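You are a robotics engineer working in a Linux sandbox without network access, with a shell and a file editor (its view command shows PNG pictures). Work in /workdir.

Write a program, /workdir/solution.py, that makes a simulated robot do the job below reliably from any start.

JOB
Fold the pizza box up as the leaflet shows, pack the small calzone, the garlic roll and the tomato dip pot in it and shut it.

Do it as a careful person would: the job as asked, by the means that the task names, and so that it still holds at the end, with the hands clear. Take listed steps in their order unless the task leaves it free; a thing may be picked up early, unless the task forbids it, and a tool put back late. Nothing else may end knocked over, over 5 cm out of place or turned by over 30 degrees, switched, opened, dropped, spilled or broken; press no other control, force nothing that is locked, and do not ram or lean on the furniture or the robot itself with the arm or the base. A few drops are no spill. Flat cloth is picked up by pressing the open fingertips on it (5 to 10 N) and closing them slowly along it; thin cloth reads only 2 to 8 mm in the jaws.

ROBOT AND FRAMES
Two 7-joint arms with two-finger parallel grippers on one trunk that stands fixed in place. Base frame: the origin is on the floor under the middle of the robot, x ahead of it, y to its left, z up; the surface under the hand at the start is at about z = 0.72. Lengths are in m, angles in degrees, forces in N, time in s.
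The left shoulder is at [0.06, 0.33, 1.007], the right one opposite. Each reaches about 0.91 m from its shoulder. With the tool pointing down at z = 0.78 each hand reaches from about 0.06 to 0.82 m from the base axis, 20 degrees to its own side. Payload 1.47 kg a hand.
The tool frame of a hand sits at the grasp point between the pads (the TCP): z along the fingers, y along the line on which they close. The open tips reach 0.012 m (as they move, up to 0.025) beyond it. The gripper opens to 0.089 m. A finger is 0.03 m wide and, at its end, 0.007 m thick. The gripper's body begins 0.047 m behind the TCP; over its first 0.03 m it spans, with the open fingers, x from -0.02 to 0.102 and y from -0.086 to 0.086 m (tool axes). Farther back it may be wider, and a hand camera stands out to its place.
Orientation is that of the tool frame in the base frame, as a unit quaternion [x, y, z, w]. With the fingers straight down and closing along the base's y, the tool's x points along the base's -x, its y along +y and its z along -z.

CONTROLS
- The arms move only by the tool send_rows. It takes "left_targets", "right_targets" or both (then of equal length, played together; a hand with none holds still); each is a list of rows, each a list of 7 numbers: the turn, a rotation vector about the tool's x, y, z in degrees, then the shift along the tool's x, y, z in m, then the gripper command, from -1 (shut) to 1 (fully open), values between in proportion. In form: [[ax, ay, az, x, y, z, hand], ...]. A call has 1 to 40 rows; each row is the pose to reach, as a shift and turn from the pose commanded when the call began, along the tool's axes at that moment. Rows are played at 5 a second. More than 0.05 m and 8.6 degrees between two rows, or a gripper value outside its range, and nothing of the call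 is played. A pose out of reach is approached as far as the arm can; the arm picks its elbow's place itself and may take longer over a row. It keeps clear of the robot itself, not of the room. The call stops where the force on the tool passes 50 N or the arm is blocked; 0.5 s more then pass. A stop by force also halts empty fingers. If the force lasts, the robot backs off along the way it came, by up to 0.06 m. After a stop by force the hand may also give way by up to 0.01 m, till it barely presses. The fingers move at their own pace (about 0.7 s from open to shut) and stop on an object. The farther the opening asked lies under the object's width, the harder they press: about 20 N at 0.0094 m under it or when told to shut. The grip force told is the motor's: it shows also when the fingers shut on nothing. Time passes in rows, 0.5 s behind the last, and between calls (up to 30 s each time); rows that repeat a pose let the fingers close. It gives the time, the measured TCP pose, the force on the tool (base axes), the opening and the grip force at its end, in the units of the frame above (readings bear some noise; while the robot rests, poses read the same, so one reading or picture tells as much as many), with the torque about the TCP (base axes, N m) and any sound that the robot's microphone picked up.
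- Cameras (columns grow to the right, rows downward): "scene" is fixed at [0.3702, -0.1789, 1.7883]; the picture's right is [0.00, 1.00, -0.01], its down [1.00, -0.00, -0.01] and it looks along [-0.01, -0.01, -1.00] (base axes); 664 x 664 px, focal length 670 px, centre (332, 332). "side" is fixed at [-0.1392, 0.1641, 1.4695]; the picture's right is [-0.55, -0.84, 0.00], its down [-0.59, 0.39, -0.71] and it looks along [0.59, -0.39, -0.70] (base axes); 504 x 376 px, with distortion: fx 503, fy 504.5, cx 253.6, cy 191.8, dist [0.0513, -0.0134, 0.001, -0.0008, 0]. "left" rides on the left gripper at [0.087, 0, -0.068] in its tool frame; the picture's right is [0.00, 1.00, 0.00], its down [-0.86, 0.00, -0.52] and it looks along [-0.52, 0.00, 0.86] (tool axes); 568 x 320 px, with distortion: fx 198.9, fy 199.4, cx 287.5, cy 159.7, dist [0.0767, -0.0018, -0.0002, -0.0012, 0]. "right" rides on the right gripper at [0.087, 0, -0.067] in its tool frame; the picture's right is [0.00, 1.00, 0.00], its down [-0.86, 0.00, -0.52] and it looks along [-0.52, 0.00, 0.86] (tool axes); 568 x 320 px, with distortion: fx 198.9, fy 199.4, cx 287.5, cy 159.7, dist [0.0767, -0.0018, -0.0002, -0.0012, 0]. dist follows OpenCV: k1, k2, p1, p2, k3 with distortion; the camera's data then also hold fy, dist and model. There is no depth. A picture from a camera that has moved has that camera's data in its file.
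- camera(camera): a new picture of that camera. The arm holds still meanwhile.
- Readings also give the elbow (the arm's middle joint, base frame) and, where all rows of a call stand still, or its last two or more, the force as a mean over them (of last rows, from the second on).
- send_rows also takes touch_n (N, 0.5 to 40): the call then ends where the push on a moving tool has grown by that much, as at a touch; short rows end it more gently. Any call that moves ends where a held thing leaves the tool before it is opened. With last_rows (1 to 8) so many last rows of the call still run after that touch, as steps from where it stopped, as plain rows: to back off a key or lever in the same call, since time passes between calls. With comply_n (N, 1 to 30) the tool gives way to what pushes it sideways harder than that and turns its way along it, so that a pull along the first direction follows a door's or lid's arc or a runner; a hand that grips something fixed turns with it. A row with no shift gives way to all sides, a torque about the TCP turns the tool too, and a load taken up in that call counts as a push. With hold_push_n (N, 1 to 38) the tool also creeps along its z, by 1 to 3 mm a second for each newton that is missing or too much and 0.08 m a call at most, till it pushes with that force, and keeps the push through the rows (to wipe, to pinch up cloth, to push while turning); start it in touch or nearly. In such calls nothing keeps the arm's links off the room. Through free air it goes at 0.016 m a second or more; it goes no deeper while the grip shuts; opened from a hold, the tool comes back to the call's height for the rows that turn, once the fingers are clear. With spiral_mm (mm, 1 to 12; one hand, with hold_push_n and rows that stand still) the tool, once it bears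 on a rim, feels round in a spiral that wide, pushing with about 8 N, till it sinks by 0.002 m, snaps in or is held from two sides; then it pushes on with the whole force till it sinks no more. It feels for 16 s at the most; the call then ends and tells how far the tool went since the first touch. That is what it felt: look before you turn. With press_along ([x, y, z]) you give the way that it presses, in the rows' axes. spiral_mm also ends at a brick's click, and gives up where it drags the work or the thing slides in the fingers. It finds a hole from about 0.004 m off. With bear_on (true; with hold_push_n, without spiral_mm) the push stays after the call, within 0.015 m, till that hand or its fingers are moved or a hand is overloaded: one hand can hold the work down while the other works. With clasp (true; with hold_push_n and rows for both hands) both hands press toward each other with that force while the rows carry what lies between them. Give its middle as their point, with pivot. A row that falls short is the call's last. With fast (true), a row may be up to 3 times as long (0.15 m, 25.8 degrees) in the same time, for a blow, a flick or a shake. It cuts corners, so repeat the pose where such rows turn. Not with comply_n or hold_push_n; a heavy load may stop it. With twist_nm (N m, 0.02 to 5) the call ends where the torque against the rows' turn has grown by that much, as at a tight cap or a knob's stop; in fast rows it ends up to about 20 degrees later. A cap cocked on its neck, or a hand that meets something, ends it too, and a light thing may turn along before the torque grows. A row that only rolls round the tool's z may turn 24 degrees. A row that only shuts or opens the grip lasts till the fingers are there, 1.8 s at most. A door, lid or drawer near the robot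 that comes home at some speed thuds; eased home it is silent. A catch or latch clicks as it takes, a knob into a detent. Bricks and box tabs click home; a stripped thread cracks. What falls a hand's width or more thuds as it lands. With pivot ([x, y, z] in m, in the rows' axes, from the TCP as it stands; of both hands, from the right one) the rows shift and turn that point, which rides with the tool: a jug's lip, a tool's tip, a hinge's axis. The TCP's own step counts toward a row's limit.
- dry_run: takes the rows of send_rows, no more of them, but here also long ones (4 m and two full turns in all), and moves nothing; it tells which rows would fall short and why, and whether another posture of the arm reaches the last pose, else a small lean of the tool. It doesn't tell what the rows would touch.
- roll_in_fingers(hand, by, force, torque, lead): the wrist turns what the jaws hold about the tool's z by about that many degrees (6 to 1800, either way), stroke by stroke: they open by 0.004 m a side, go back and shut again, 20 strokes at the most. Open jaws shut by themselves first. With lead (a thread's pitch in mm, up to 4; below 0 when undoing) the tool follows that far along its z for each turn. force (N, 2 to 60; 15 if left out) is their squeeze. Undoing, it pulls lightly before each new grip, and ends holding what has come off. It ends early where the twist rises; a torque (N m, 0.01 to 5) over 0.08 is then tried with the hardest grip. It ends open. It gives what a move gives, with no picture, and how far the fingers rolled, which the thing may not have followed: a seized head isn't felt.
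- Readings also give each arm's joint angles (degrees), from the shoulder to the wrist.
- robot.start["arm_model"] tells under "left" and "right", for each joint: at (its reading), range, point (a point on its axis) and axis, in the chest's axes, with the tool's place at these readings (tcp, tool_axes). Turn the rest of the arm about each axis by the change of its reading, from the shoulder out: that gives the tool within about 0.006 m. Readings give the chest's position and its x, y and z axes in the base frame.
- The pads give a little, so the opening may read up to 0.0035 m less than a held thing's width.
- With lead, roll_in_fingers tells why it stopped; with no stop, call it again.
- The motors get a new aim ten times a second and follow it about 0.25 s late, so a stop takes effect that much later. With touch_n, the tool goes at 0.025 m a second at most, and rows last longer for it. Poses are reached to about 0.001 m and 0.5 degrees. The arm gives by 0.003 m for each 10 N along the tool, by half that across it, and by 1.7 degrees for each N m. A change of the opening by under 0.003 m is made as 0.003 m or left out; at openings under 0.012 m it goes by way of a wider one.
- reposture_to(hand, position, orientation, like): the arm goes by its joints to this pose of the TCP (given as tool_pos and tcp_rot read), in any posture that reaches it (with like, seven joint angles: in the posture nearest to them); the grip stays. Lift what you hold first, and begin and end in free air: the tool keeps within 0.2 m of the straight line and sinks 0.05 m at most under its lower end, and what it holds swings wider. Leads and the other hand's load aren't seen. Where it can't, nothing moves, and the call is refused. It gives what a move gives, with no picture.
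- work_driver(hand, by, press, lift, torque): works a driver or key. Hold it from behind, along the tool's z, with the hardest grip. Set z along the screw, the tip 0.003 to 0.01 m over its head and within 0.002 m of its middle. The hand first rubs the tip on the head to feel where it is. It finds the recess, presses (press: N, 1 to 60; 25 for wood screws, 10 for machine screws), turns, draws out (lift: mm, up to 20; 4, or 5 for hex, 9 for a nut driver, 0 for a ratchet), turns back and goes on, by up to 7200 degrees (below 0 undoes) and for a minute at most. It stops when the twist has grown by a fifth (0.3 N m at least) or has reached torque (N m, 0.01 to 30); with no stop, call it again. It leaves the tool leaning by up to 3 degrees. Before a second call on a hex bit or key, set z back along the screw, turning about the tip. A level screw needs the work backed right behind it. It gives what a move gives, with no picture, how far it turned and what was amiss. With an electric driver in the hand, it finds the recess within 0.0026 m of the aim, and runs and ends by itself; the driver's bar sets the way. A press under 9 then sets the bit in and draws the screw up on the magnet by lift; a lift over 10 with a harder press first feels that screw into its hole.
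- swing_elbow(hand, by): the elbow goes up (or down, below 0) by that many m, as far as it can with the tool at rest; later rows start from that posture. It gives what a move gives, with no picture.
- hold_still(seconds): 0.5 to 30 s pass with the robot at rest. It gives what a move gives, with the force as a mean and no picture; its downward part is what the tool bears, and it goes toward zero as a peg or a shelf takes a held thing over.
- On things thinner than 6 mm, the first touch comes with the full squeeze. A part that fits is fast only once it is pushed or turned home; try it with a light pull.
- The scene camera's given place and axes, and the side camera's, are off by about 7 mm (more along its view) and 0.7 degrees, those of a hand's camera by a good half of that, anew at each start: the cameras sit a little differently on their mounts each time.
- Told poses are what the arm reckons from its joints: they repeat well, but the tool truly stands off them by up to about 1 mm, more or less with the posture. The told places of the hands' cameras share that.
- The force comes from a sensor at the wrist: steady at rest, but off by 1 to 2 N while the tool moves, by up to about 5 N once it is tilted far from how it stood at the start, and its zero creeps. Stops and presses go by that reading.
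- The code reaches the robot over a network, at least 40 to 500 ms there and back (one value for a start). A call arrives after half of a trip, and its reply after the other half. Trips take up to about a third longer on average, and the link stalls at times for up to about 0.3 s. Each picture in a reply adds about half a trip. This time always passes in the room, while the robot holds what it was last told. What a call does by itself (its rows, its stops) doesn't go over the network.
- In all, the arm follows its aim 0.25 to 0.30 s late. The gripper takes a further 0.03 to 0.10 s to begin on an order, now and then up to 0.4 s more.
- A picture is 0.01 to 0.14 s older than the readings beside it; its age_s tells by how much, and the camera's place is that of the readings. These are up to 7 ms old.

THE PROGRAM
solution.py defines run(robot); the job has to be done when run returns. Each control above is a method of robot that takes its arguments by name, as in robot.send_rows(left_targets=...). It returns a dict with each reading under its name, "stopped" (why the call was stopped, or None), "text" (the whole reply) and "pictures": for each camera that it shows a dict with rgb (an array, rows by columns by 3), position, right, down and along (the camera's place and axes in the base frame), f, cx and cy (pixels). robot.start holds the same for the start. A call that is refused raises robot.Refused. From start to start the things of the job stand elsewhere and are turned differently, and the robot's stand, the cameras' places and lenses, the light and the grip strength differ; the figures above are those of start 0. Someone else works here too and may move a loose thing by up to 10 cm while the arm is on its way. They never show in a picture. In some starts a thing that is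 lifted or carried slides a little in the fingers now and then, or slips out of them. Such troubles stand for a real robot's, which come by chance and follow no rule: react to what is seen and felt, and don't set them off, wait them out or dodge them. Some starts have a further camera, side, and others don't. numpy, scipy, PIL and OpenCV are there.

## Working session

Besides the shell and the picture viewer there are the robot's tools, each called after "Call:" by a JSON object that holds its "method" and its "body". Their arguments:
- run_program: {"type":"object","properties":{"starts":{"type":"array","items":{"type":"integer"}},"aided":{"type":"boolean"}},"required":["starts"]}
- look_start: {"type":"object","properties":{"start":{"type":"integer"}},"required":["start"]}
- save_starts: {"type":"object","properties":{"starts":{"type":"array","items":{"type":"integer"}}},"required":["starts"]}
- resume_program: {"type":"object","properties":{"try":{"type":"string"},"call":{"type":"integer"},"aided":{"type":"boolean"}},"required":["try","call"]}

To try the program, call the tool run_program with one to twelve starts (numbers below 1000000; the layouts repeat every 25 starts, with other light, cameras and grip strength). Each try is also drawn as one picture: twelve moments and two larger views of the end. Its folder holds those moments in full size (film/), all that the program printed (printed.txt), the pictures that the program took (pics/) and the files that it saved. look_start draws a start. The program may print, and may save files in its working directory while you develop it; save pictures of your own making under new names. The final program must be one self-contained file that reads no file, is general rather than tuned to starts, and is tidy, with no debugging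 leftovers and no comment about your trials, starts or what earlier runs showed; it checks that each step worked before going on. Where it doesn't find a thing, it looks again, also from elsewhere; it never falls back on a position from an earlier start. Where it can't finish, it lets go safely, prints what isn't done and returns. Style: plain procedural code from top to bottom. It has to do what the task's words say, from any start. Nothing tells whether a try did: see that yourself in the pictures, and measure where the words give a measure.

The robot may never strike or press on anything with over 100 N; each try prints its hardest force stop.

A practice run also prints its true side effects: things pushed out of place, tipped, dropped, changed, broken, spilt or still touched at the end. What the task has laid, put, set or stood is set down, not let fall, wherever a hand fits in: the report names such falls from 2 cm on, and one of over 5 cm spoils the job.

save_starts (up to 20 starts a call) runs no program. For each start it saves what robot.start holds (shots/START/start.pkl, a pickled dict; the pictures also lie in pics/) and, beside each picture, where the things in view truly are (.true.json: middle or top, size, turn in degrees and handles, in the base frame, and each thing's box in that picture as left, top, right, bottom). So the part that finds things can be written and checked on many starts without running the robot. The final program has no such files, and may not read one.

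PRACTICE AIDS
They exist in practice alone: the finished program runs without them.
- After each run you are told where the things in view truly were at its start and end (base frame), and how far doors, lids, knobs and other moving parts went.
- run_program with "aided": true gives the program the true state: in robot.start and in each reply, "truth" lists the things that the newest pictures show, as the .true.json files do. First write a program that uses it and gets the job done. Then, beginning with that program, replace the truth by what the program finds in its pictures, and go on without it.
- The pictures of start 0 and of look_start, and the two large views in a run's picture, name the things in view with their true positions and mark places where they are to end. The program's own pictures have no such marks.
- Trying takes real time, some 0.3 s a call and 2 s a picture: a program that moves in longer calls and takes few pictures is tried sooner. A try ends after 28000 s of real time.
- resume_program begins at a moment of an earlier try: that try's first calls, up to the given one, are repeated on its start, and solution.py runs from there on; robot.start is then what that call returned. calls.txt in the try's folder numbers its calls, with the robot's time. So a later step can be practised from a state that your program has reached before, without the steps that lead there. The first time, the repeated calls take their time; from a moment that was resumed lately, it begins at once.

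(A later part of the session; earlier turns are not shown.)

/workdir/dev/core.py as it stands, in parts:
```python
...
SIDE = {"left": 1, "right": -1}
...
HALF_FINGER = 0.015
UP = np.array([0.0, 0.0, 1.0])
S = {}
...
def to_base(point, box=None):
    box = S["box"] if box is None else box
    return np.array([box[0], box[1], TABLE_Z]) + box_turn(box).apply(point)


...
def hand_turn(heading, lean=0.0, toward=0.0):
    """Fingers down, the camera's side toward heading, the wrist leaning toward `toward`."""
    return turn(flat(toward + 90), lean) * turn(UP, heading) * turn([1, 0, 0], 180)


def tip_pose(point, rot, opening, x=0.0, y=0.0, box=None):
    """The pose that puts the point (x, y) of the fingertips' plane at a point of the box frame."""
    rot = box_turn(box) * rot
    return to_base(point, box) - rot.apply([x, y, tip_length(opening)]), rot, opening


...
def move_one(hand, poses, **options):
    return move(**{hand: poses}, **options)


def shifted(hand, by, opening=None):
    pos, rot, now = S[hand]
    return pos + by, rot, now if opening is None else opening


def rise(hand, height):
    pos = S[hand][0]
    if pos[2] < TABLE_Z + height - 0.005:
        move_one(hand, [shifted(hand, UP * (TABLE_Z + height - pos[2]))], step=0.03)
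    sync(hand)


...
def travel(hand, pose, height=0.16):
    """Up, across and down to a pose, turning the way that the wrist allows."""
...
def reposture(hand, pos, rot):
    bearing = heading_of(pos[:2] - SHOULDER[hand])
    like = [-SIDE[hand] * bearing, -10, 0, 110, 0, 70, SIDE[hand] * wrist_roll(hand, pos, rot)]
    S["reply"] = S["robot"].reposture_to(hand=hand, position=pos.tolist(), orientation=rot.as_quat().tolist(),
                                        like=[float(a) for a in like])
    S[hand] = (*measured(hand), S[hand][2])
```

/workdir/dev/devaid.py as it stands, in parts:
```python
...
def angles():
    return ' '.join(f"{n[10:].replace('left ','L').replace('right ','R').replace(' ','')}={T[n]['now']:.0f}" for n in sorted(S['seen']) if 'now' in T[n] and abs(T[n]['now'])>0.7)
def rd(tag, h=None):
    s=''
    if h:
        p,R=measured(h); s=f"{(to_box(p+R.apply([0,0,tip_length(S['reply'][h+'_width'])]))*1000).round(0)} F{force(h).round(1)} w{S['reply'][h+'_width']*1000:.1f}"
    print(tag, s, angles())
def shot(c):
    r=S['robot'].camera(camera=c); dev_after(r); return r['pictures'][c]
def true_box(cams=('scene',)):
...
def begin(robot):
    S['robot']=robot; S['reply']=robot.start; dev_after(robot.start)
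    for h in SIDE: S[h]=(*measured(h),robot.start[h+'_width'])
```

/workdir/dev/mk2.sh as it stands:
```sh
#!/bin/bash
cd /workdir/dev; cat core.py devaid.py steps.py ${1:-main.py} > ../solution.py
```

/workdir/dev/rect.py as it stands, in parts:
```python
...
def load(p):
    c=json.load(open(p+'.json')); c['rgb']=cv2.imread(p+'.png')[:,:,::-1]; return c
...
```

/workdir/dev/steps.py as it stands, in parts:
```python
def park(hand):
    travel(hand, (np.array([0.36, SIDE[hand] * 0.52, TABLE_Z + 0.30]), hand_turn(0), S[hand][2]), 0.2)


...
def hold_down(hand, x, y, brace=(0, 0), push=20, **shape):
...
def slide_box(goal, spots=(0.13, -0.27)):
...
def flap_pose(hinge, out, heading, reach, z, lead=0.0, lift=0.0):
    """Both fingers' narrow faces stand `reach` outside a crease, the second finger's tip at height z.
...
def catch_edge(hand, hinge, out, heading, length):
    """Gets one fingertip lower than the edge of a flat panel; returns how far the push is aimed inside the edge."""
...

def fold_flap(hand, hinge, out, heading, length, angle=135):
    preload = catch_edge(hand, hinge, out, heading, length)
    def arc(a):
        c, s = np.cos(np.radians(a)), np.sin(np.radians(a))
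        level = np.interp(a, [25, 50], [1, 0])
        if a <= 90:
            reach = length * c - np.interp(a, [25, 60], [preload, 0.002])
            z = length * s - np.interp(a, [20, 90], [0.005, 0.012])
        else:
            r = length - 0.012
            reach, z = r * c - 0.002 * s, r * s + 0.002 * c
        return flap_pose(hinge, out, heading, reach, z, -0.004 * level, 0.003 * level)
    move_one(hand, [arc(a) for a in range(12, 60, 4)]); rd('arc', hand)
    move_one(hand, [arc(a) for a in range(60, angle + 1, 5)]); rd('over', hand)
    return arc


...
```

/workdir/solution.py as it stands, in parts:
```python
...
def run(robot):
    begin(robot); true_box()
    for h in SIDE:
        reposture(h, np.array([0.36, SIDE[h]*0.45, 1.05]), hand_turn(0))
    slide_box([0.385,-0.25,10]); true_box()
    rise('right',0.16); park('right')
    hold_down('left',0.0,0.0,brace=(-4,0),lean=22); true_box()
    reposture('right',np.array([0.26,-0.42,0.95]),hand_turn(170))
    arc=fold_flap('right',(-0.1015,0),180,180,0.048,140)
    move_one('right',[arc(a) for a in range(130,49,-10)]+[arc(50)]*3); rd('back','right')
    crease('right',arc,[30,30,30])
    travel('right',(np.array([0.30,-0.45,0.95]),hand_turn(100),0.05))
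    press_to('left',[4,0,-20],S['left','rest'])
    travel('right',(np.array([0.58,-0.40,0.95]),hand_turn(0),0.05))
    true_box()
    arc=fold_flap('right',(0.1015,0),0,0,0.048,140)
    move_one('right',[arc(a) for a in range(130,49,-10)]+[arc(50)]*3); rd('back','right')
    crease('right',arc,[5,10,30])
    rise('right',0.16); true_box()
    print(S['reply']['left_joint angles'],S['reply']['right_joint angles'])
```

View /workdir/dev/b.png

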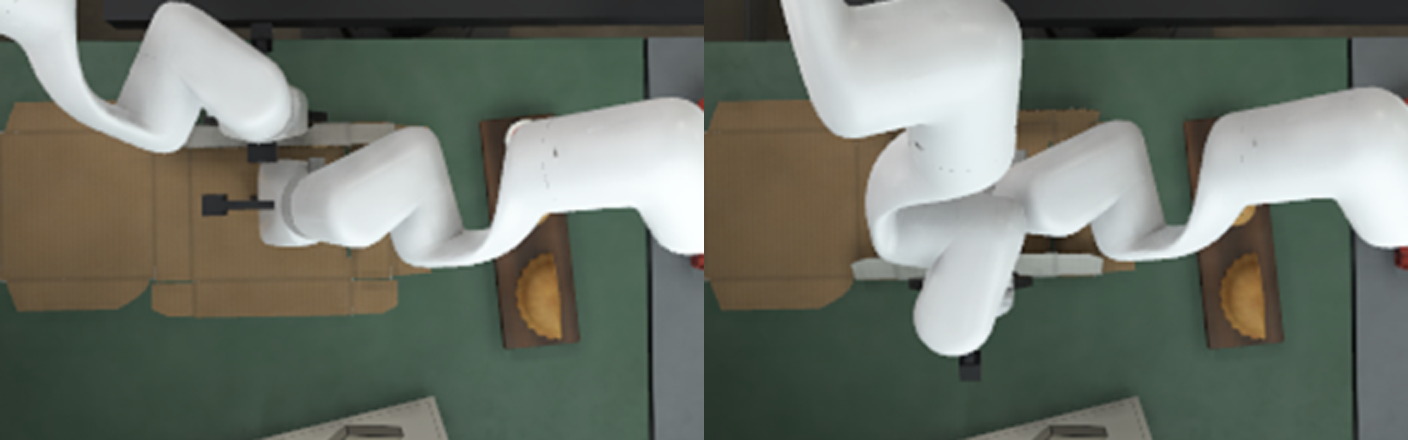

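```bash
cd /workdir/dev
python3 - <<'EOF'
s=open('steps.py').read()
a=s.index('def fold_flap')
s=s[:a]+'''def dwell(seconds):
    S["reply"] = S["robot"].hold_still(seconds=seconds)


def fold_flap(hand, hinge, out, heading, length, angle):
    preload = catch_edge(hand, hinge, out, heading, length)
    def arc(a):
        c, s = np.cos(np.radians(a)), np.sin(np.radians(a))
        level = np.interp(a, [25, 50], [1, 0])
        if a <= 90:
            reach = length * c - np.interp(a, [25, 60], [preload, 0.002])
            z = length * s - np.interp(a, [20, 50, 90], [0.005, 0.005, 0.012])
        else:
            r = length - 0.012
            reach, z = r * c - 0.002 * s, r * s + 0.002 * c
        return flap_pose(hinge, out, heading, reach, z, -0.004 * level, 0.003 * level)
    pace = 0.0034 / length
    move_one(hand, [arc(a) for a in np.arange(np.degrees(0.01 / length), 56, np.degrees(pace))]); rd('arc', hand)
    move_one(hand, [arc(a) for a in range(60, angle + 1, 5)])
    dwell(6); rd('over', hand)
    move_one(hand, [arc(a) for a in range(angle - 10, 49, -10)]); rd('back', hand)
    return arc


def fold_ear(hand, end, side, angle=150):
    """Sweeps the shut fingers round the upright crease of one ear, leading with one corner."""
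    hinge = np.array([side * 0.107, end * 0.1032, 0.0])
    rot = hand_turn(90 * end)
    corners = rot.apply([[x, y, 0] for x in (-HALF_FINGER, HALF_FINGER) for y in (-0.007, 0.007)])
    def at(a, z=0.022):
        c, s = np.cos(np.radians(a)), np.sin(np.radians(a))
        along, out = np.array([-side * s, end * c, 0]), np.array([side * c, end * s, 0])
        weight = np.exp(-(corners @ out) / 0.003)
        lead = weight @ corners / weight.sum()
        place = hinge + along * (0.034 - lead @ along) + out * (0.0015 - (corners @ out).min())
        return tip_pose(place + UP * z, rot, 0.0)
    travel(hand, at(-30, 0.09))
    move_one(hand, [at(-30)], step=0.02)
    for lo, hi in ((-20, 50), (50, 100), (100, 130), (130, angle + 1)):
        move_one(hand, [at(a) for a in range(lo, hi, 10)]); rd(f'ear {hi}', hand)
    dwell(6); rd('ear over', hand)
    move_one(hand, [at(a) for a in range(angle - 10, 59, -20)] + [at(60, 0.09)], step=0.02); rd('ear back', hand)
'''
open('steps.py','w').write(s)
EOF
cat > main.py <<'EOF'

def sides():
    hold_down('left',0.035,0.01,brace=(-4,0)); true_box()
    reposture('right',np.array([0.26,-0.42,0.95]),hand_turn(170))
    fold_flap('right',(-0.1015,0),180,180,0.048,145)
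    travel('right',(np.array([0.30,-0.48,0.95]),hand_turn(100),0.05))
    hold_down('left',-0.035,0.01,brace=(4,0))
    travel('right',(np.array([0.58,-0.42,0.95]),hand_turn(0),0.05))
    true_box()
    fold_flap('right',(0.1015,0),0,0,0.048,145)
    rise('right',0.12)

def ears():
    travel('right',(np.array([0.50,-0.48,0.92]),hand_turn(-90),0.0),0.12)
    hold_down('left',0.0,0.03); true_box()
    fold_ear('right',-1,1); fold_ear('right',-1,-1)
    rise('left',0.16)
    travel('left',(np.array([0.45,0.0,0.92]),hand_turn(90),0.0))
    hold_down('right',0.0,-0.03); true_box()
    fold_ear('left',1,1); fold_ear('left',1,-1)
    travel('left',(np.array([0.40,0.05,0.92]),hand_turn(90),0.0))
    rise('right',0.16); true_box()

def run(robot):
    begin(robot); true_box()
    for h in SIDE:
        reposture(h, np.array([0.36, SIDE[h]*0.45, 1.05]), hand_turn(0))
    slide_box([0.385,-0.25,10]); true_box()
    rise('right',0.16); park('right')
    sides(); ears()
    print(S['reply']['left_joint angles'],S['reply']['right_joint angles'])
EOF
./mk2.sh
```

```text
(no output)
```

Call:
{"method": "run_program", "body": {"starts": [0], "aided": true}}

```text
start 0: the program crashed; ended at 167 s after 88 calls; force stops 0; side effects: pizza box is still touched; picture: runs/021_start0/film.png
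truly, at the start (base frame, m): pizza box middle [0.404, -0.229, 0.721], turned 166.0 degrees; small calzone middle [0.524, 0.097, 0.748], turned -84.0 degrees; pizza box inside top [0.404, -0.231, 0.723], turned 166.0 degrees; garlic roll middle [0.405, 0.086, 0.748], turned 96.0 degrees; tomato dip pot middle [0.323, 0.078, 0.748], turned -84.0 degrees; pizza box left side middle [0.526, -0.26, 0.721], turned to 0.0 degrees (shut 90.0, open 0.0); serving board middle [0.44, 0.089, 0.726], turned -84.0 degrees; box leaflet middle [0.797, -0.219, 0.853], turned -76.0 degrees; pizza box left back ear middle [0.494, -0.387, 0.721], turned to 0.0 degrees (shut 90.0, open 0.0); pizza box left front ear middle [0.559, -0.132, 0.721], turned to -0.0 degrees (shut 90.0, open 0.0); pizza box inner wall middle [0.45, -0.05, 0.721], turned to 0.0 degrees (shut 90.0, open 0.0); pizza box back wall middle [0.372, -0.356, 0.721], turned to 0.0 degrees (shut 90.0, open 0.0); pizza box wall top middle [0.444, -0.076, 0.721], turned to -0.0 degrees (shut 90.0, open 0.0); pizza box front wall middle [0.437, -0.103, 0.721], turned to -0.0 degrees (shut 90.0, open 0.0); pizza box right front ear middle [0.316, -0.07, 0.721], turned to -0.0 degrees (shut 90.0, open 0.0); pizza box left lid wing middle [0.453, -0.51, 0.721], turned to 0.0 degrees (shut 90.0, open 0.0)
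truly, at the end (base frame, m): pizza box middle [0.388, -0.244, 0.721], turned 180.0 degrees; small calzone middle [0.524, 0.097, 0.748], turned -84.0 degrees; pizza box inside top [0.388, -0.245, 0.723], turned 180.0 degrees; garlic roll middle [0.405, 0.086, 0.748], turned 96.0 degrees; tomato dip pot middle [0.323, 0.078, 0.748], turned -84.0 degrees; pizza box right back ear middle [0.278, -0.372, 0.745], turned to -11.7 degrees (shut 90.0, open 0.0); pizza box right side middle [0.285, -0.243, 0.746], turned to 85.1 degrees (shut 90.0, open 0.0); pizza box front wall middle [0.389, -0.113, 0.722], turned to 0.0 degrees (shut 90.0, open 0.0); pizza box left side middle [0.495, -0.245, 0.745], turned to 76.3 degrees (shut 90.0, open 0.0); pizza box wall top middle [0.389, -0.086, 0.722], turned to 0.2 degrees (shut 90.0, open 0.0); pizza box right front ear middle [0.28, -0.111, 0.745], turned to -11.7 degrees (shut 90.0, open 0.0); pizza box left back ear middle [0.468, -0.349, 0.751], turned to 87.8 degrees (shut 90.0, open 0.0); pizza box left front ear middle [0.497, -0.112, 0.745], turned to -0.8 degrees (shut 90.0, open 0.0); pizza box back wall middle [0.387, -0.374, 0.721], turned to 0.0 degrees (shut 90.0, open 0.0); pizza box right lid wing middle [0.27, -0.502, 0.722], turned to 0.2 degrees (shut 90.0, open 0.0); pizza box inner wall middle [0.39, -0.059, 0.722], turned to 0.0 degrees (shut 90.0, open 0.0)
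truly, parts that move: pizza box left side turns from 90 (shut) to 0 (open) degrees: 0 at the start, 0 to 139.1 on the way, 76.3 at the end; pizza box left back ear turns from 90 (shut) to 0 (open) degrees: 0 at the start, -9.5 to 149.7 on the way, 87.8 at the end; pizza box left front ear turns from 90 (shut) to 0 (open) degrees: -0 at the start, -9.5 to 0.1 on the way, -0.8 at the end; pizza box inner wall turns from 90 (shut) to 0 (open) degrees: 0 at the start, 0 to 0 on the way, 0 at the end; pizza box back wall turns from 90 (shut) to 0 (open) degrees: 0 at the start, 0 to 0.1 on the way, 0 at the end; pizza box wall top turns from 90 (shut) to 0 (open) degrees: -0 at the start, -0 to 0.2 on the way, 0.2 at the end; pizza box front wall turns from 90 (shut) to 0 (open) degrees: -0 at the start, -0 to 0.1 on the way, 0 at the end; pizza box right front ear turns from 90 (shut) to 0 (open) degrees: -0 at the start, -27.2 to 0.1 on the way, -11.7 at the end
.8] w50.5 Rbackear=-12 Rfrontear=-12 Rside=85
down [173.  -1.   1.] F[-0.6 -0.2  0.5] w50.0 Rbackear=-12 Rfrontear=-12 Rside=85
edge -0.0022 [166.  -1.   3.] F[ 8.6  0.6 -0.6] w50.0 Lside=2 Rbackear=-12 Rfrontear=-12 Rside=85
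swap [165.   0.   5.] F[ 8.8  0.3 -1.4] w50.0 Lside=8 Rbackear=-12 Rfrontear=-12 Rside=85
arc [146.  -1.  34.] F[ 5.4 -0.1 -1.1] w50.5 Lside=51 Rbackear=-12 Rfrontear=-12 Rside=85
over [89.  1. 25.] F[ 2.2  0.1 10.1] w51.3 Lbackear=-4 Lfrontear=-4 Lside=137 Rbackear=-12 Rfrontear=-12 Rside=85
back [141.  -0.  34.] F[-0.3  0.3  0. ] w50.5 Lbackear=-1 Lfrontear=-1 Lside=81 Rbackear=-12 Rfrontear=-12 Rside=85
held [-0. 17. 10.] F[-3.2  0.9 18. ] w0.0 Lbackear=-1 Lfrontear=-1 Lside=81 Rbackear=-12 Rfrontear=-12 Rside=85
box [ 0.388 -0.244 -0.411] Lbackear=-1 Lfrontear=-1 Lside=81 Rbackear=-12 Rfrontear=-12 Rside=85
ear 50 [  93. -146.   21.] F[ 0.4 -1.   0.9] w0.0 Lbackear=33 Lfrontear=-1 Lside=90 Rfrontear=-12 Rside=85
ear 100 [  73. -120.   21.] F[ 0.3 -0.8  0.5] w0.0 Lbackear=88 Lfrontear=-1 Lside=89 Rfrontear=-12 Rside=85
ear 130 [  71. -104.   22.] F[-0.6 -0.5  0.8] w0.0 Lbackear=122 Lfrontear=-1 Lside=84 Rfrontear=-12 Rside=85
ear 151 [ 81. -89.  22.] F[-1.  -0.4  0.7] w0.0 Lbackear=150 Lfrontear=-1 Lside=77 Rbackear=-12 Rfrontear=-12 Rside=85
ear over [ 81. -89.  22.] F[-0.7 -0.2  0.6] w0.0 Lbackear=150 Lfrontear=-1 Lside=77 Rbackear=-12 Rfrontear=-12 Rside=85
ear back [  85. -137.   90.] F[-0.   0.2  0.7] w0.0 Lbackear=88 Lfrontear=-1 Lside=76 Rfrontear=-12 Rside=85
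   ! right hand out of reach, approached as far as the arm can: row 3 (row 3: the arm would meet the robot's body; short by 0.015 m and 0.0 degrees)
Traceback (most recent call last):
  File "solution.py", line 364, in run
    sides(); ears()
             ~~~~^^
  File "solution.py", line 350, in ears
    fold_ear('right',-1,1); fold_ear('right',-1,-1)
                            ~~~~~~~~^^^^^^^^^^^^^^^
  File "solution.py", line 330, in fold_ear
    move_one(hand, [at(-30)], step=0.02)
    ~~~~~~~~^^^^^^^^^^^^^^^^^^^^^^^^^^^^
  File "solution.py", line 127, in move_one
    return move(**{hand: poses}, **options)
  File "solution.py", line 122, in move
    raise Trouble("a move was cut short: " + why)
<run_path>.Trouble: a move was cut short: out of reach
```

```bash
cd /workdir; head -22 runs/021_start0/printed.txt | cut -c1-150; tail -12 runs/021_start0/calls.txt; python3 - <<'EOF'
import pickle
d=pickle.load(open('shots/0/start.pkl','rb'))
for h in ('left','right'):
    print(h); 
    for k,v in d['arm_model'][h].items(): print('  ',k,v)
EOF
```

```text
box [  0.404  -0.229 -14.299] 
slid [-62.  94.   3.] F[2.4 2.8 9.8] w0.0 
slid [  97. -271.    3.] F[-4.8 -1.5 10.3] w0.0 
box [ 0.389 -0.248 -0.178] 
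held [36. -3. 10.] F[ 1.  -0.6 19.4] w0.0 
box [ 0.389 -0.249 -0.276] 
card -0.0007 [-138.    1.    3.] F[-2.   0.5  6.2] w51.3 
down [-174.    1.    0.] F[-0.6 -0.7  2.4] w50.5 
edge -0.0003 [-166.    2.    0.] F[-8.1  0.5  6.2] w51.3 
swap [-166.   -0.    3.] F[-9.5 -0.4  3.7] w50.8 Rside=5
arc [-148.    1.   32.] F[-12.1   0.    5.6] w50.5 Rside=48
over [-87.   1.  22.] F[-7.5 -0.6 10.3] w51.3 Rbackear=-16 Rfrontear=-16 Rside=143
back [-142.    0.   33.] F[-0.2  0.1  0.5] w50.0 Rbackear=-12 Rfrontear=-12 Rside=85
held [-35.  -5.  10.] F[-5.5  1.1 19.3] w0.0 Rbackear=-12 Rfrontear=-12 Rside=85
box [ 0.387 -0.248 -0.276] Rbackear=-12 Rfrontear=-12 Rside=85
card -0.0004 [138.  -1.   3.] F[-0.7 -0.1  2.8] w50.5 Rbackear=-12 Rfrontear=-12 Rside=85
down [173.  -1.   1.] F[-0.6 -0.2  0.5] w50.0 Rbackear=-12 Rfrontear=-12 Rside=85
edge -0.0022 [166.  -1.   3.] F[ 8.6  0.6 -0.6] w50.0 Lside=2 Rbackear=-12 Rfrontear=-12 Rside=85
swap [165.   0.   5.] F[ 8.8  0.3 -1.4] w50.0 Lside=8 Rbackear=-12 Rfrontear=-12 Rside=85
arc [146.  -1.  34.] F[ 5.4 -0.1 -1.1] w50.5 Lside=51 Rbackear=-12 Rfrontear=-12 Rside=85
over [89.  1. 25.] F[ 2.2  0.1 10.1] w51.3 Lbackear=-4 Lfrontear=-4 Lside=137 Rbackear=-12 Rfrontear=-12 Rside=85
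back [141.  -0.  34.] F[-0.3  0.3  0. ] w50.5 Lbackear=-1 Lfrontear=-1 Lside=81 Rbackear=-12 Rfrontear=-12 Rside=85
77 144.7 s camera
78 146.3 s send_rows
79 147.7 s send_rows
80 149.7 s send_rows
81 151.3 s send_rows
82 152.5 s send_rows
83 153.7 s send_rows
84 160.2 s hold_still
85 162.8 s send_rows
86 163.8 s send_rows
87 165.6 s send_rows
88 167.1 s send_rows
left
   at [30.2, -4.49, 0.41, 110.66, 0.0, 73.84, -149.38]
   range [[-175.0, 175.0], [-116.0, 118.0], [-175.0, 175.0], [-3.0, 181.0], [-175.0, 175.0], [-95.0, 178.0], [-175.0, 175.0]]
   point [[0.06, 0.33, 0.0], [0.06, 0.33, 0.0], [0.0402, 0.3415, 0.2921], [0.0852, 0.3149, 0.2962], [0.3869, 0.1364, 0.2753], [0.3869, 0.1364, 0.2753], [0.4524, 0.0978, 0.1783]]
   axis [[0.0, 0.0, -1.0], [0.503, 0.8643, 0.0], [0.0676, -0.0394, -0.9969], [0.5091, 0.8607, 0.0006], [-0.8267, 0.4889, 0.2785], [0.5092, 0.8607, 0.0006], [-0.0002, -0.0006, 1.0]]
   slides [False, False, False, False, False, False, False]
   tcp [0.4524, 0.0979, 0.0285]
   tool_axes [[-1.0, -0.0002, -0.0002], [-0.0002, 1.0, 0.0006], [0.0002, 0.0006, -1.0]]
right
   at [114.62, -39.32, -87.56, 99.27, -39.52, 84.34, -147.5]
   range [[-175.0, 175.0], [-116.0, 118.0], [-175.0, 175.0], [-3.0, 181.0], [-175.0, 175.0], [-95.0, 178.0], [-175.0, 175.0]]
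   point [[0.06, -0.33, 0.0], [0.06, -0.33, 0.0], [0.1373, -0.4988, 0.2267], [0.1843, -0.4754, 0.2281], [0.5035, -0.3312, 0.2541], [0.5035, -0.3312, 0.2541], [0.5677, -0.2905, 0.1571]]
   axis [[0.0, 0.0, 1.0], [-0.9091, -0.4166, 0.0], [0.264, -0.5761, 0.7736], [-0.3608, 0.6849, 0.6331], [0.8403, 0.5332, -0.0979], [-0.5357, 0.8444, -0.0002], [0.0007, 0.0002, -1.0]]
   slides [False, False, False, False, False, False, False]
   tcp [0.5678, -0.2905, 0.0073]
   tool_axes [[-1.0, 0.0019, -0.0007], [0.0019, 1.0, 0.0002], [0.0007, 0.0002, -1.0]]
```

View /workdir/runs/021_start0/film.png

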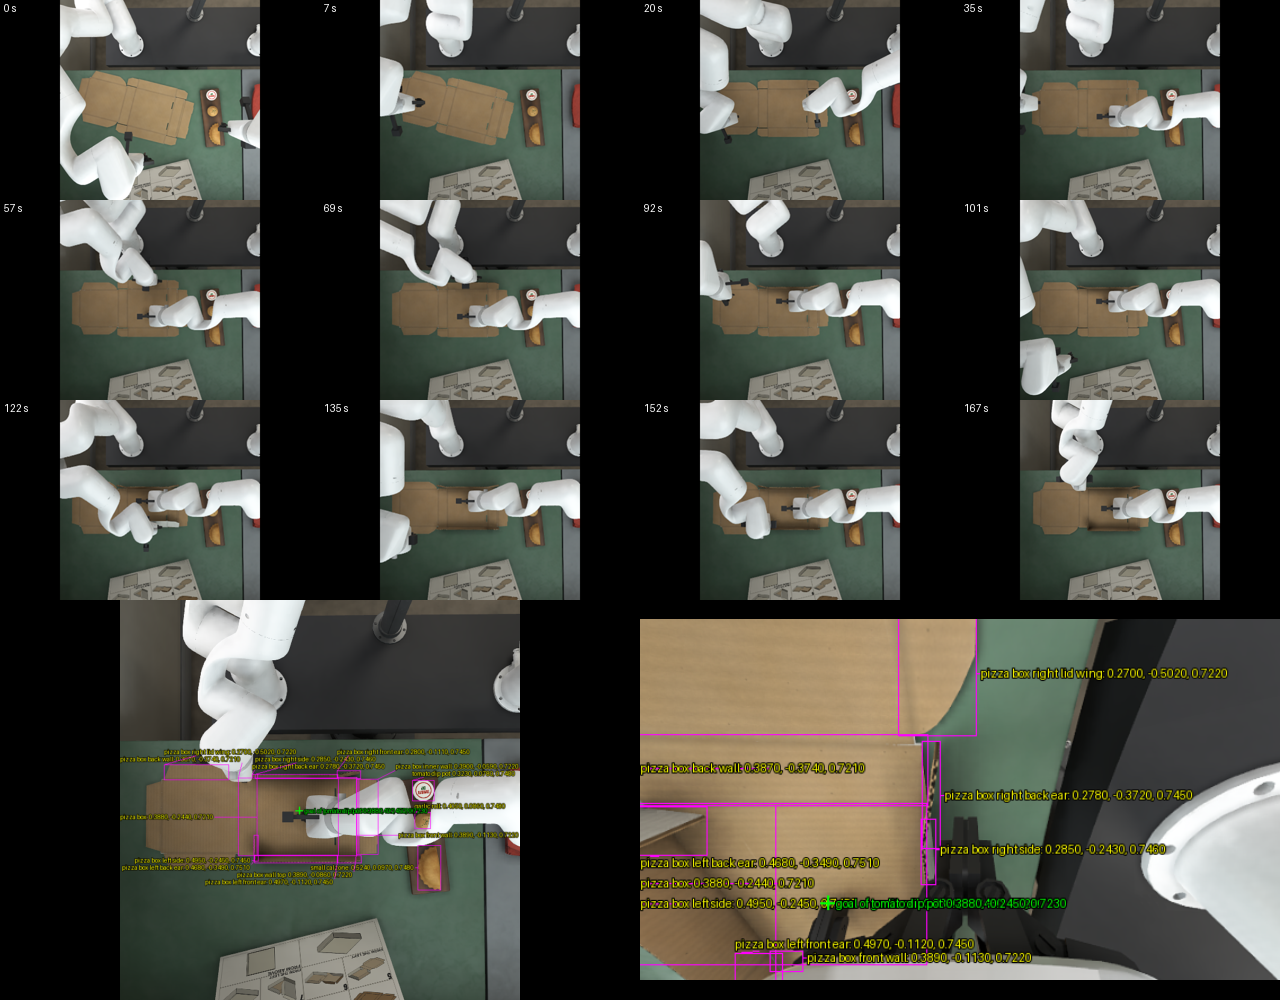

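```bash
cd /workdir
python3 - <<'EOF'
import json,glob,numpy as np
for s in range(25):
    T={}
    for f in glob.glob(f'shots/{s}/pics/000_*.true.json'):
        for t in json.load(open(f))['things']: T[t['name']]=t
    L=T.get('box leaflet'); B=T.get('serving board'); X=T['pizza box']
    o=f"{s:2d} box {np.round(X['centre'][:2],2)} {(X['yaw'])%360-180:4.0f} "
    if L:
        a=np.radians(L['yaw']); u=np.array([np.cos(a),np.sin(a)]); n=np.array([-u[1],u[0]]); n*=np.sign(n[0]); c=np.array(L['centre'][:2])
        f=c-n*min(L['size'][:2])/2; p,q=f-u*.21,f+u*.21
        if p[1]>q[1]: p,q=q,p
        o+=f"leaf {L['size']} foot {p.round(2)} {q.round(2)} "
    if B:
        a=np.radians(B['yaw']); u=np.array([np.cos(a),np.sin(a)]); n=np.array([-u[1],u[0]]); c=np.array(B['centre'][:2])
        P=np.array([c+i*u*B['size'][0]/2+j*n*B['size'][1]/2 for i in(-1,1) for j in (-1,1)])
        o+=f"board {c.round(2)} ymin {P[P[:,1].argmin()].round(2)}"
    print(o)
EOF
```

```text
 0 box [ 0.4  -0.23]  -14 leaf [0.42, 0.193, 0.265] foot [ 0.75 -0.45] [ 0.65 -0.04] board [0.44 0.09] ymin [0.3  0.02]
 1 box [ 0.38 -0.16]   35 board [0.45 0.18] ymin [0.6  0.12]
 2 box [ 0.33 -0.14]   -4 board [0.42 0.18] ymin [0.29 0.09]
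 3 box [ 0.47 -0.2 ]   -7 board [0.49 0.14] ymin [0.61 0.05]
 4 box [ 0.47 -0.19]   -3 board [0.4  0.16] ymin [0.27 0.07]
 5 box [ 0.38 -0.14]   18 leaf [0.42, 0.193, 0.265] foot [ 0.63 -0.32] [0.57 0.1 ] board [0.35 0.22] ymin [0.48 0.13]
 6 box [ 0.34 -0.14]    3 board [0.42 0.23] ymin [0.28 0.17]
 7 box [ 0.4  -0.21]  -17 board [0.4  0.13] ymin [0.27 0.04]
 8 box [ 0.42 -0.24]   -4 board [0.51 0.16] ymin [0.39 0.06]
 9 box [ 0.33 -0.12]    2 leaf [0.42, 0.193, 0.265] foot [ 0.58 -0.35] [0.69 0.05] board [0.38 0.21] ymin [0.25 0.13]
10 box [ 0.46 -0.19]  -28 board [0.44 0.17] ymin [0.32 0.08]
11 box [ 0.41 -0.07]   11 board [0.47 0.27] ymin [0.6  0.19]
12 box [ 0.56 -0.19]  -19 board [0.62 0.11] ymin [0.48 0.04]
13 box [ 0.51 -0.18]   11 leaf [0.42, 0.193, 0.265] foot [ 0.82 -0.54] [ 0.68 -0.15] board [0.51 0.13] ymin [0.62 0.02]
14 box [ 0.35 -0.17]   -9 leaf [0.42, 0.193, 0.265] foot [ 0.7  -0.47] [ 0.68 -0.05] board [0.41 0.19] ymin [0.28 0.11]
15 box [ 0.4  -0.02]   28 board [0.56 0.25] ymin [0.41 0.19]
16 box [ 0.37 -0.08]    5 board [0.48 0.18] ymin [0.61 0.09]
17 box [ 0.38 -0.15]    9 leaf [0.42, 0.193, 0.265] foot [ 0.62 -0.38] [0.67 0.04] board [0.46 0.15] ymin [0.59 0.06]
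18 box [ 0.41 -0.22]    5 board [0.49 0.17] ymin [0.58 0.03]
19 box [ 0.44 -0.2 ]   -7 board [0.45 0.16] ymin [0.3  0.11]
20 box [0.48 0.02]  -15 board [0.49 0.31] ymin [0.63 0.24]
21 box [ 0.38 -0.1 ]    4 board [0.47 0.16] ymin [0.62 0.09]
22 box [ 0.51 -0.11]   14 board [0.55 0.23] ymin [0.42 0.14]
23 box [ 0.42 -0.18]  -12 board [0.56 0.15] ymin [0.69 0.05]
24 box [ 0.47 -0.16]  -20 board [0.55 0.12] ymin [0.68 0.03]
```

```bash
cd /workdir/dev; python3 - <<'EOF'
s=open('steps.py').read()
s=s.replace("rot = hand_turn(90 * end)\n","rot = hand_turn(90 * end, 15 if end < 0 and side < 0 else 0)\n")
s=s.replace('''    travel(hand, at(-30, 0.09))
    move_one(hand, [at(-30)], step=0.02)
    for lo, hi in ((-20, 50), (50, 100), (100, 130), (130, angle + 1)):
        move_one(hand, [at(a) for a in range(lo, hi, 10)]); rd(f'ear {hi}', hand)
''','''    travel(hand, at(-45, 0.09), 0.1)
    move_one(hand, [at(-45)] + [at(a) for a in range(-30, angle + 1, 10)], step=0.02)
''')
s+='''

def roll_pose(angle, opening, reach=0.036):
    """The inner fingertip bears on the inner wall, which stands `angle` past upright on the raised front wall."""
    top = min(angle / 2, 90)
    hinge = np.array([0.1066 - 0.0066 * np.sin(np.radians(top)), 0.0496 + 0.0066 * np.cos(np.radians(top))])
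    c, s = np.cos(np.radians(angle)), np.sin(np.radians(angle))
    y, z = hinge + reach * np.array([-s, c]) + 0.0015 * np.array([c, s])
    back = np.interp(angle, [80, 100], [0.007, 0.0])
    return tip_pose([0, y + back + opening / 2, z], hand_turn(0), opening)
'''
open('steps.py','w').write(s)
s=open('main.py').read()
s=s[:s.index('def run')]+'''
def front():
    hold_down('right',0.0,-0.03,brace=(0,4)); true_box()
    fold_flap('left',(0,0.1066),90,90,0.1004,100)
    travel('left',(to_base([0,0.22,0.2]),hand_turn(0),0.07)); true_box()

def run(robot):
    begin(robot); true_box()
    for h in SIDE:
        reposture(h, np.array([0.36, SIDE[h]*0.45, 1.05]), hand_turn(0))
    slide_box([0.385,-0.25,10]); true_box()
    rise('right',0.16); park('right')
    sides(); ears(); front()
    print(S['reply']['left_joint angles'],S['reply']['right_joint angles'])
'''
s=s.replace("0.048,145","0.048,140")
open('main.py','w').write(s)
EOF
./mk2.sh
```

```text
(no output)
```

Call:
{"method": "run_program", "body": {"starts": [0], "aided": true}}

```text
start 0: the program ran to its end; ended at 279 s after 133 calls; force stops 0; side effects: pizza box is still touched; picture: runs/022_start0/film.png
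truly, at the start (base frame, m): pizza box middle [0.404, -0.229, 0.721], turned 166.0 degrees; small calzone middle [0.524, 0.097, 0.748], turned -84.0 degrees; pizza box inside top [0.404, -0.231, 0.723], turned 166.0 degrees; garlic roll middle [0.405, 0.086, 0.748], turned 96.0 degrees; tomato dip pot middle [0.323, 0.078, 0.748], turned -84.0 degrees; pizza box left side middle [0.526, -0.26, 0.721], turned to 0.0 degrees (shut 90.0, open 0.0); serving board middle [0.44, 0.089, 0.726], turned -84.0 degrees; box leaflet middle [0.797, -0.219, 0.853], turned -76.0 degrees; pizza box left back ear middle [0.494, -0.387, 0.721], turned to 0.0 degrees (shut 90.0, open 0.0); pizza box left front ear middle [0.559, -0.132, 0.721], turned to -0.0 degrees (shut 90.0, open 0.0); pizza box inner wall middle [0.45, -0.05, 0.721], turned to 0.0 degrees (shut 90.0, open 0.0); pizza box back wall middle [0.372, -0.356, 0.721], turned to 0.0 degrees (shut 90.0, open 0.0); pizza box wall top middle [0.444, -0.076, 0.721], turned to -0.0 degrees (shut 90.0, open 0.0); pizza box front wall middle [0.437, -0.103, 0.721], turned to -0.0 degrees (shut 90.0, open 0.0); pizza box right front ear middle [0.316, -0.07, 0.721], turned to -0.0 degrees (shut 90.0, open 0.0); pizza box left lid wing middle [0.453, -0.51, 0.721], turned to 0.0 degrees (shut 90.0, open 0.0)
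truly, at the end (base frame, m): pizza box middle [0.388, -0.235, 0.721], turned -178.0 degrees; small calzone middle [0.524, 0.097, 0.748], turned -84.0 degrees; pizza box inside top [0.389, -0.237, 0.723], turned -178.0 degrees; garlic roll middle [0.405, 0.086, 0.748], turned 96.0 degrees; tomato dip pot middle [0.323, 0.078, 0.748], turned -84.0 degrees; pizza box back wall middle [0.394, -0.366, 0.721], turned to 0.1 degrees (shut 90.0, open 0.0); pizza box right back ear middle [0.312, -0.341, 0.751], turned to 91.5 degrees (shut 90.0, open 0.0); pizza box right side middle [0.281, -0.24, 0.745], turned to 76.5 degrees (shut 90.0, open 0.0); pizza box left back ear middle [0.474, -0.336, 0.752], turned to 87.1 degrees (shut 90.0, open 0.0); pizza box left side middle [0.496, -0.23, 0.745], turned to 75.2 degrees (shut 90.0, open 0.0); pizza box inner wall middle [0.382, -0.083, 0.785], turned to 1.4 degrees (shut 90.0, open 0.0); pizza box front wall middle [0.383, -0.114, 0.741], turned to 52.8 degrees (shut 90.0, open 0.0); pizza box right front ear middle [0.305, -0.134, 0.752], turned to 87.9 degrees (shut 90.0, open 0.0); pizza box left front ear middle [0.463, -0.127, 0.752], turned to 87.7 degrees (shut 90.0, open 0.0); pizza box wall top middle [0.382, -0.097, 0.763], turned to 2.8 degrees (shut 90.0, open 0.0); serving board middle [0.44, 0.089, 0.726], turned -84.0 degrees
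truly, parts that move: pizza box left side turns from 90 (shut) to 0 (open) degrees: 0 at the start, 0 to 136.9 on the way, 75.2 at the end; pizza box left back ear turns from 90 (shut) to 0 (open) degrees: 0 at the start, -4.9 to 148.6 on the way, 87.1 at the end; pizza box left front ear turns from 90 (shut) to 0 (open) degrees: -0 at the start, -4.9 to 149.5 on the way, 87.7 at the end; pizza box inner wall turns from 90 (shut) to 0 (open) degrees: 0 at the start, 0 to 10.7 on the way, 1.4 at the end; pizza box back wall turns from 90 (shut) to 0 (open) degrees: 0 at the start, 0 to 0.1 on the way, 0.1 at the end; pizza box wall top turns from 90 (shut) to 0 (open) degrees: -0 at the start, -0 to 13.3 on the way, 2.8 at the end; pizza box front wall turns from 90 (shut) to 0 (open) degrees: -0 at the start, -0 to 94.1 on the way, 52.8 at the end; pizza box right front ear turns from 90 (shut) to 0 (open) degrees: -0 at the start, -12 to 150 on the way, 87.9 at the end
-1 Lside=80 Rside=82
ear over [ 81. -90.  23.] F[-0.7 -0.3  0.4] w0.0 Lbackear=148 Lfrontear=-1 Lside=76 Rside=82
ear back [  84. -137.   91.] F[0.1 0.2 0.8] w0.0 Lbackear=87 Lfrontear=-1 Lside=76 Rside=82
ear over [-82. -91.  22.] F[-0.3 -0.1  0.1] w0.0 Lbackear=87 Lfrontear=-1 Lside=76 Rbackear=157 Rside=75
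ear back [ -85. -138.   91.] F[-0.6  0.2 -0.2] w0.0 Lbackear=87 Lfrontear=-1 Lside=76 Rbackear=92 Rside=75
held [  0. -17.  10.] F[-1.7  0.7 20.5] w0.0 Lbackear=87 Lfrontear=-1 Lside=76 Rbackear=92 Rside=75
box [ 0.389 -0.235  2.343] Lbackear=87 Lfrontear=-1 Lside=76 Rbackear=92 Rside=75
ear over [82. 89. 24.] F[-0.5  0.6  0.1] w0.0 Lbackear=87 Lfrontear=150 Lside=76 Rbackear=92 Rside=75
ear back [ 85. 137.  92.] F[-0.1  0.5  0. ] w0.0 Lbackear=87 Lfrontear=88 Lside=75 Rbackear=92 Rside=75
ear over [-82.  90.  22.] F[0.5 0.7 0.6] w0.0 Lbackear=87 Lfrontear=88 Lside=75 Rbackear=92 Rfrontear=150 Rside=77
ear back [-84. 138.  90.] F[-0.2  0.2 -0.2] w0.0 Lbackear=87 Lfrontear=88 Lside=75 Rbackear=92 Rfrontear=88 Rside=77
box [ 0.388 -0.235  2.339] Lbackear=87 Lfrontear=88 Lside=75 Rbackear=92 Rfrontear=88 Rside=77
held [ -0. -17.  10.] F[-0.9 -3.9 19.9] w0.0 Lbackear=87 Lfrontear=88 Lside=75 Rbackear=92 Rfrontear=88 Rside=77
box [ 0.388 -0.235  2.339] Lbackear=87 Lfrontear=88 Lside=75 Rbackear=92 Rfrontear=88 Rside=77
card -0.0004 [  1. 195.   3.] F[-0.6  1.2  3.2] w50.0 Lbackear=87 Lfrontear=88 Lside=75 Rbackear=92 Rfrontear=88 Rside=77
down [  1. 231.   1.] F[0.  0.3 0.2] w49.7 Lbackear=87 Lfrontear=88 Lside=75 Rbackear=92 Rfrontear=88 Rside=77
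edge -0.0018 [  1. 224.   1.] F[-0.7  8.7  3.8] w50.0 Lbackear=87 Lfrontear=88 Lside=75 Rbackear=92 Rfrontear=88 Rside=77
swap [ -1. 224.   3.] F[ 0.5 10.5  4.7] w50.0 frontwall=2 Lbackear=87 Lfrontear=88 Lside=75 Rbackear=92 Rfrontear=88 Rside=77 walltop=1
arc [ -0. 179.  76.] F[-0.7  4.4  2.3] w50.0 frontwall=43 innerwall=11 Lbackear=87 Lfrontear=88 Lside=75 Rbackear=92 Rfrontear=88 Rside=77 walltop=13
over [  0. 104.  88.] F[1.2 2.6 2.4] w49.7 frontwall=94 innerwall=8 Lbackear=87 Lfrontear=106 Lside=75 Rbackear=92 Rfrontear=108 Rside=76 walltop=11
back [  0. 183.  72.] F[0.1 0.6 0. ] w49.7 frontwall=53 innerwall=1 Lbackear=87 Lfrontear=88 Lside=75 Rbackear=92 Rfrontear=88 Rside=76 walltop=3
box [ 0.388 -0.235  2.339] frontwall=53 innerwall=1 Lbackear=87 Lfrontear=88 Lside=75 Rbackear=92 Rfrontear=88 Rside=76 walltop=3
[33.9, 3.1, 13.6, 121.5, -0.5, 55.3, 47.8] [139.3, -10.2, -140.7, 152.4, 49.1, 31.1, -138.7]
```

```bash
cd /workdir/dev; tail -4 ../runs/022_start0/calls.txt
python3 - <<'EOF'
s=open('main.py').read()
open('stages.py','w').write(s[:s.index('def run')])
open('mk2.sh','w').write('#!/bin/bash\ncd /workdir/dev; cat core.py devaid.py steps.py stages.py ${1:-main.py} > ../solution.py\n')
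s=open('devaid.py').read()
s=s.replace("""    return ' '.join(f"{n[10:].replace('left ','L').replace('right ','R').replace(' ','')}={T[n]['now']:.0f}" for n in sorted(S['seen']) if 'now' in T[n] and abs(T[n]['now'])>0.7)""",
"""    ch=[n for n in sorted(S['seen']) if 'now' in T[n] and abs(T[n]['now']-LAST.get(n,0))>0.9]
    for n in ch: LAST[n]=T[n]['now']
    return ' '.join(f"{n[10:].replace('left ','L').replace('right ','R').replace(' ','')}={T[n]['now']:.0f}" for n in ch)""").replace("T = {}\n","T = {}; LAST={}\n")
open('devaid.py','w').write(s)
EOF
cat > main.py <<'EOF'

def run(robot):
    begin(robot); true_box()
    w=0.06
    move_one('left',[tip_pose([0,0.19+0.007+w/2,0.075],hand_turn(0),w)],step=0.02)
    move_one('left',[tip_pose([0,0.13+0.007+w/2,0.085],hand_turn(0),w),roll_pose(10,w)],step=0.008); rd(10,'left')
    for a in range(30,121,15):
        move_one('left',[roll_pose(a-7,w),roll_pose(a,w)],step=0.004); rd(a,'left')
    shot('left'); shot('scene');shot('right')
    for a,w in ((120,0.052),(120,0.044),(130,0.039),(140,0.034),(150,0.029),(160,0.023),(170,0.017),(180,0.012),(180,0.0)):
        move_one('left',[roll_pose(a,max(w,0.008))[:2]+(w,)]*2,step=0.004); rd((a,w),'left')
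    dwell(3)
    shot('left'); shot('scene');shot('right')
    move_one('left',[shifted('left',0*UP,0.04)]*3); rd('open','left')
    rise('left',0.16); true_box()
EOF
./mk2.sh
```

```text
130 274.2 s send_rows
131 275.4 s send_rows
132 278.6 s send_rows
133 278.7 s camera
```

Call:
{"method": "resume_program", "body": {"try": "022_start0", "call": 132, "aided": true}}

```text
start 0: the program ran to its end; ended at 319 s after 30 calls; force stops 0; side effects: pizza box is still touched; picture: runs/023_start0/film.png
truly, at the start (base frame, m): pizza box middle [0.404, -0.229, 0.721], turned 166.0 degrees; small calzone middle [0.524, 0.097, 0.748], turned -84.0 degrees; pizza box inside top [0.404, -0.231, 0.723], turned 166.0 degrees; garlic roll middle [0.405, 0.086, 0.748], turned 96.0 degrees; tomato dip pot middle [0.323, 0.078, 0.748], turned -84.0 degrees; pizza box left side middle [0.526, -0.26, 0.721], turned to 0.0 degrees (shut 90.0, open 0.0); serving board middle [0.44, 0.089, 0.726], turned -84.0 degrees; box leaflet middle [0.797, -0.219, 0.853], turned -76.0 degrees; pizza box left back ear middle [0.494, -0.387, 0.721], turned to 0.0 degrees (shut 90.0, open 0.0); pizza box left front ear middle [0.559, -0.132, 0.721], turned to -0.0 degrees (shut 90.0, open 0.0); pizza box inner wall middle [0.45, -0.05, 0.721], turned to 0.0 degrees (shut 90.0, open 0.0); pizza box back wall middle [0.372, -0.356, 0.721], turned to 0.0 degrees (shut 90.0, open 0.0); pizza box wall top middle [0.444, -0.076, 0.721], turned to -0.0 degrees (shut 90.0, open 0.0); pizza box front wall middle [0.437, -0.103, 0.721], turned to -0.0 degrees (shut 90.0, open 0.0); pizza box right front ear middle [0.316, -0.07, 0.721], turned to -0.0 degrees (shut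 90.0, open 0.0); pizza box left lid wing middle [0.453, -0.51, 0.721], turned to 0.0 degrees (shut 90.0, open 0.0)
truly, at the end (base frame, m): pizza box middle [0.389, -0.235, 0.721], turned -178.0 degrees; small calzone middle [0.524, 0.097, 0.748], turned -84.0 degrees; pizza box inside top [0.389, -0.237, 0.723], turned -178.0 degrees; garlic roll middle [0.405, 0.086, 0.748], turned 96.0 degrees; tomato dip pot middle [0.323, 0.078, 0.748], turned -84.0 degrees; pizza box inner wall middle [0.383, -0.1, 0.789], turned to 33.2 degrees (shut 90.0, open 0.0); pizza box back wall middle [0.394, -0.366, 0.721], turned to 0.0 degrees (shut 90.0, open 0.0); pizza box right back ear middle [0.312, -0.341, 0.751], turned to 91.5 degrees (shut 90.0, open 0.0); pizza box right side middle [0.281, -0.24, 0.745], turned to 76.4 degrees (shut 90.0, open 0.0); pizza box left back ear middle [0.474, -0.336, 0.752], turned to 87.1 degrees (shut 90.0, open 0.0); pizza box left side middle [0.496, -0.231, 0.745], turned to 75.3 degrees (shut 90.0, open 0.0); pizza box wall top middle [0.383, -0.098, 0.763], turned to 10.2 degrees (shut 90.0, open 0.0); pizza box front wall middle [0.383, -0.114, 0.741], turned to 53.1 degrees (shut 90.0, open 0.0); pizza box left front ear middle [0.463, -0.127, 0.752], turned to 87.7 degrees (shut 90.0, open 0.0); pizza box right front ear middle [0.305, -0.134, 0.752], turned to 87.8 degrees (shut 90.0, open 0.0); pizza box lid middle [0.4, -0.491, 0.721], turned to -0.0 degrees (shut 90.0, open 0.0)
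truly, parts that move: pizza box left side turns from 90 (shut) to 0 (open) degrees: 0 at the start, 0 to 136.9 on the way, 75.3 at the end; pizza box left back ear turns from 90 (shut) to 0 (open) degrees: 0 at the start, -4.9 to 148.6 on the way, 87.1 at the end; pizza box left front ear turns from 90 (shut) to 0 (open) degrees: -0 at the start, -4.9 to 149.5 on the way, 87.7 at the end; pizza box inner wall turns from 90 (shut) to 0 (open) degrees: 0 at the start, 0 to 61.1 on the way, 33.2 at the end; pizza box back wall turns from 90 (shut) to 0 (open) degrees: 0 at the start, 0 to 0.1 on the way, 0 at the end; pizza box wall top turns from 90 (shut) to 0 (open) degrees: -0 at the start, -0 to 22.4 on the way, 10.2 at the end; pizza box front wall turns from 90 (shut) to 0 (open) degrees: -0 at the start, -0 to 94.1 on the way, 53.1 at the end; pizza box right front ear turns from 90 (shut) to 0 (open) degrees: -0 at the start, -12 to 150 on the way, 87.8 at the end
box [ 0.388 -0.235  2.339] frontwall=53 innerwall=1 Lbackear=87 Lfrontear=88 Lside=75 Rbackear=92 Rfrontear=88 Rside=76 walltop=3
10 [ -0. 139.  93.] F[1.  1.4 2.1] w60.8 frontwall=85 innerwall=3 walltop=5
30 [ -0. 126.  89.] F[0.7 1.2 3.2] w61.6 frontwall=89 Lfrontear=89 Rfrontear=89
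45 [  0. 117.  84.] F[0.9 1.3 3.2] w62.4 frontwall=90 innerwall=4 Lfrontear=91 Rfrontear=91 walltop=6
60 [ -0. 110.  77.] F[0.2 1.4 3.5] w63.7 innerwall=5 walltop=8
75 [ -0. 106.  68.] F[0.4 1.4 4. ] w64.5 Lfrontear=92 Rfrontear=92
90 [ -0. 100.  58.] F[0.7 1.3 4. ] w65.1 frontwall=92 innerwall=8 Lfrontear=97 Rfrontear=97 walltop=10
105 [-0. 97. 49.] F[0.8 0.8 4.4] w65.9 frontwall=93 innerwall=9 Lfrontear=101 Rfrontear=102 walltop=11
120 [-0. 96. 45.] F[-0.1 -1.4 10.7] w67.5 frontwall=92 innerwall=12 Lfrontear=95 Rfrontear=95 walltop=14
(120, 0.052) [ 0. 92. 45.] F[-0.4 -1.1 10.4] w60.5 Lfrontear=94 Rfrontear=94 walltop=15
(120, 0.044) [ 0. 88. 45.] F[-1.3  1.  12.1] w54.8 Rfrontear=95
(130, 0.039) [ 0. 87. 44.] F[-1.7 -0.4 16.5] w56.4 frontwall=92 Lfrontear=99 Rfrontear=100
(140, 0.034) [ 1. 89. 39.] F[-1.7 -1.  14.3] w62.9 frontwall=86 innerwall=24 Lfrontear=88 Rfrontear=88 walltop=21
(150, 0.029) [ 0. 92. 35.] F[-1.7  0.5 13. ] w65.6 frontwall=79 innerwall=36 walltop=22
(160, 0.023) [ 0. 96. 30.] F[-1.7  1.6 12. ] w67.5 frontwall=73 innerwall=48
(170, 0.017) [  1. 100.  27.] F[-1.7  2.2 11.1] w68.0 frontwall=68 innerwall=55
(180, 0.012) [  0. 103.  25.] F[-1.2  2.1 10.4] w68.0 frontwall=64 innerwall=61
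(180, 0.0) [  0. 103.  24.] F[-1.5  3.2 10.3] w68.9 
open [  0. 102.  27.] F[0.8 0.9 3.3] w67.2 frontwall=67 innerwall=58 walltop=20
   ! stopped in row 3 (left hand): the held thing left the tool; the commanded pose is now the measured one
box [ 0.389 -0.235  2.479] frontwall=53 innerwall=33 walltop=10
```

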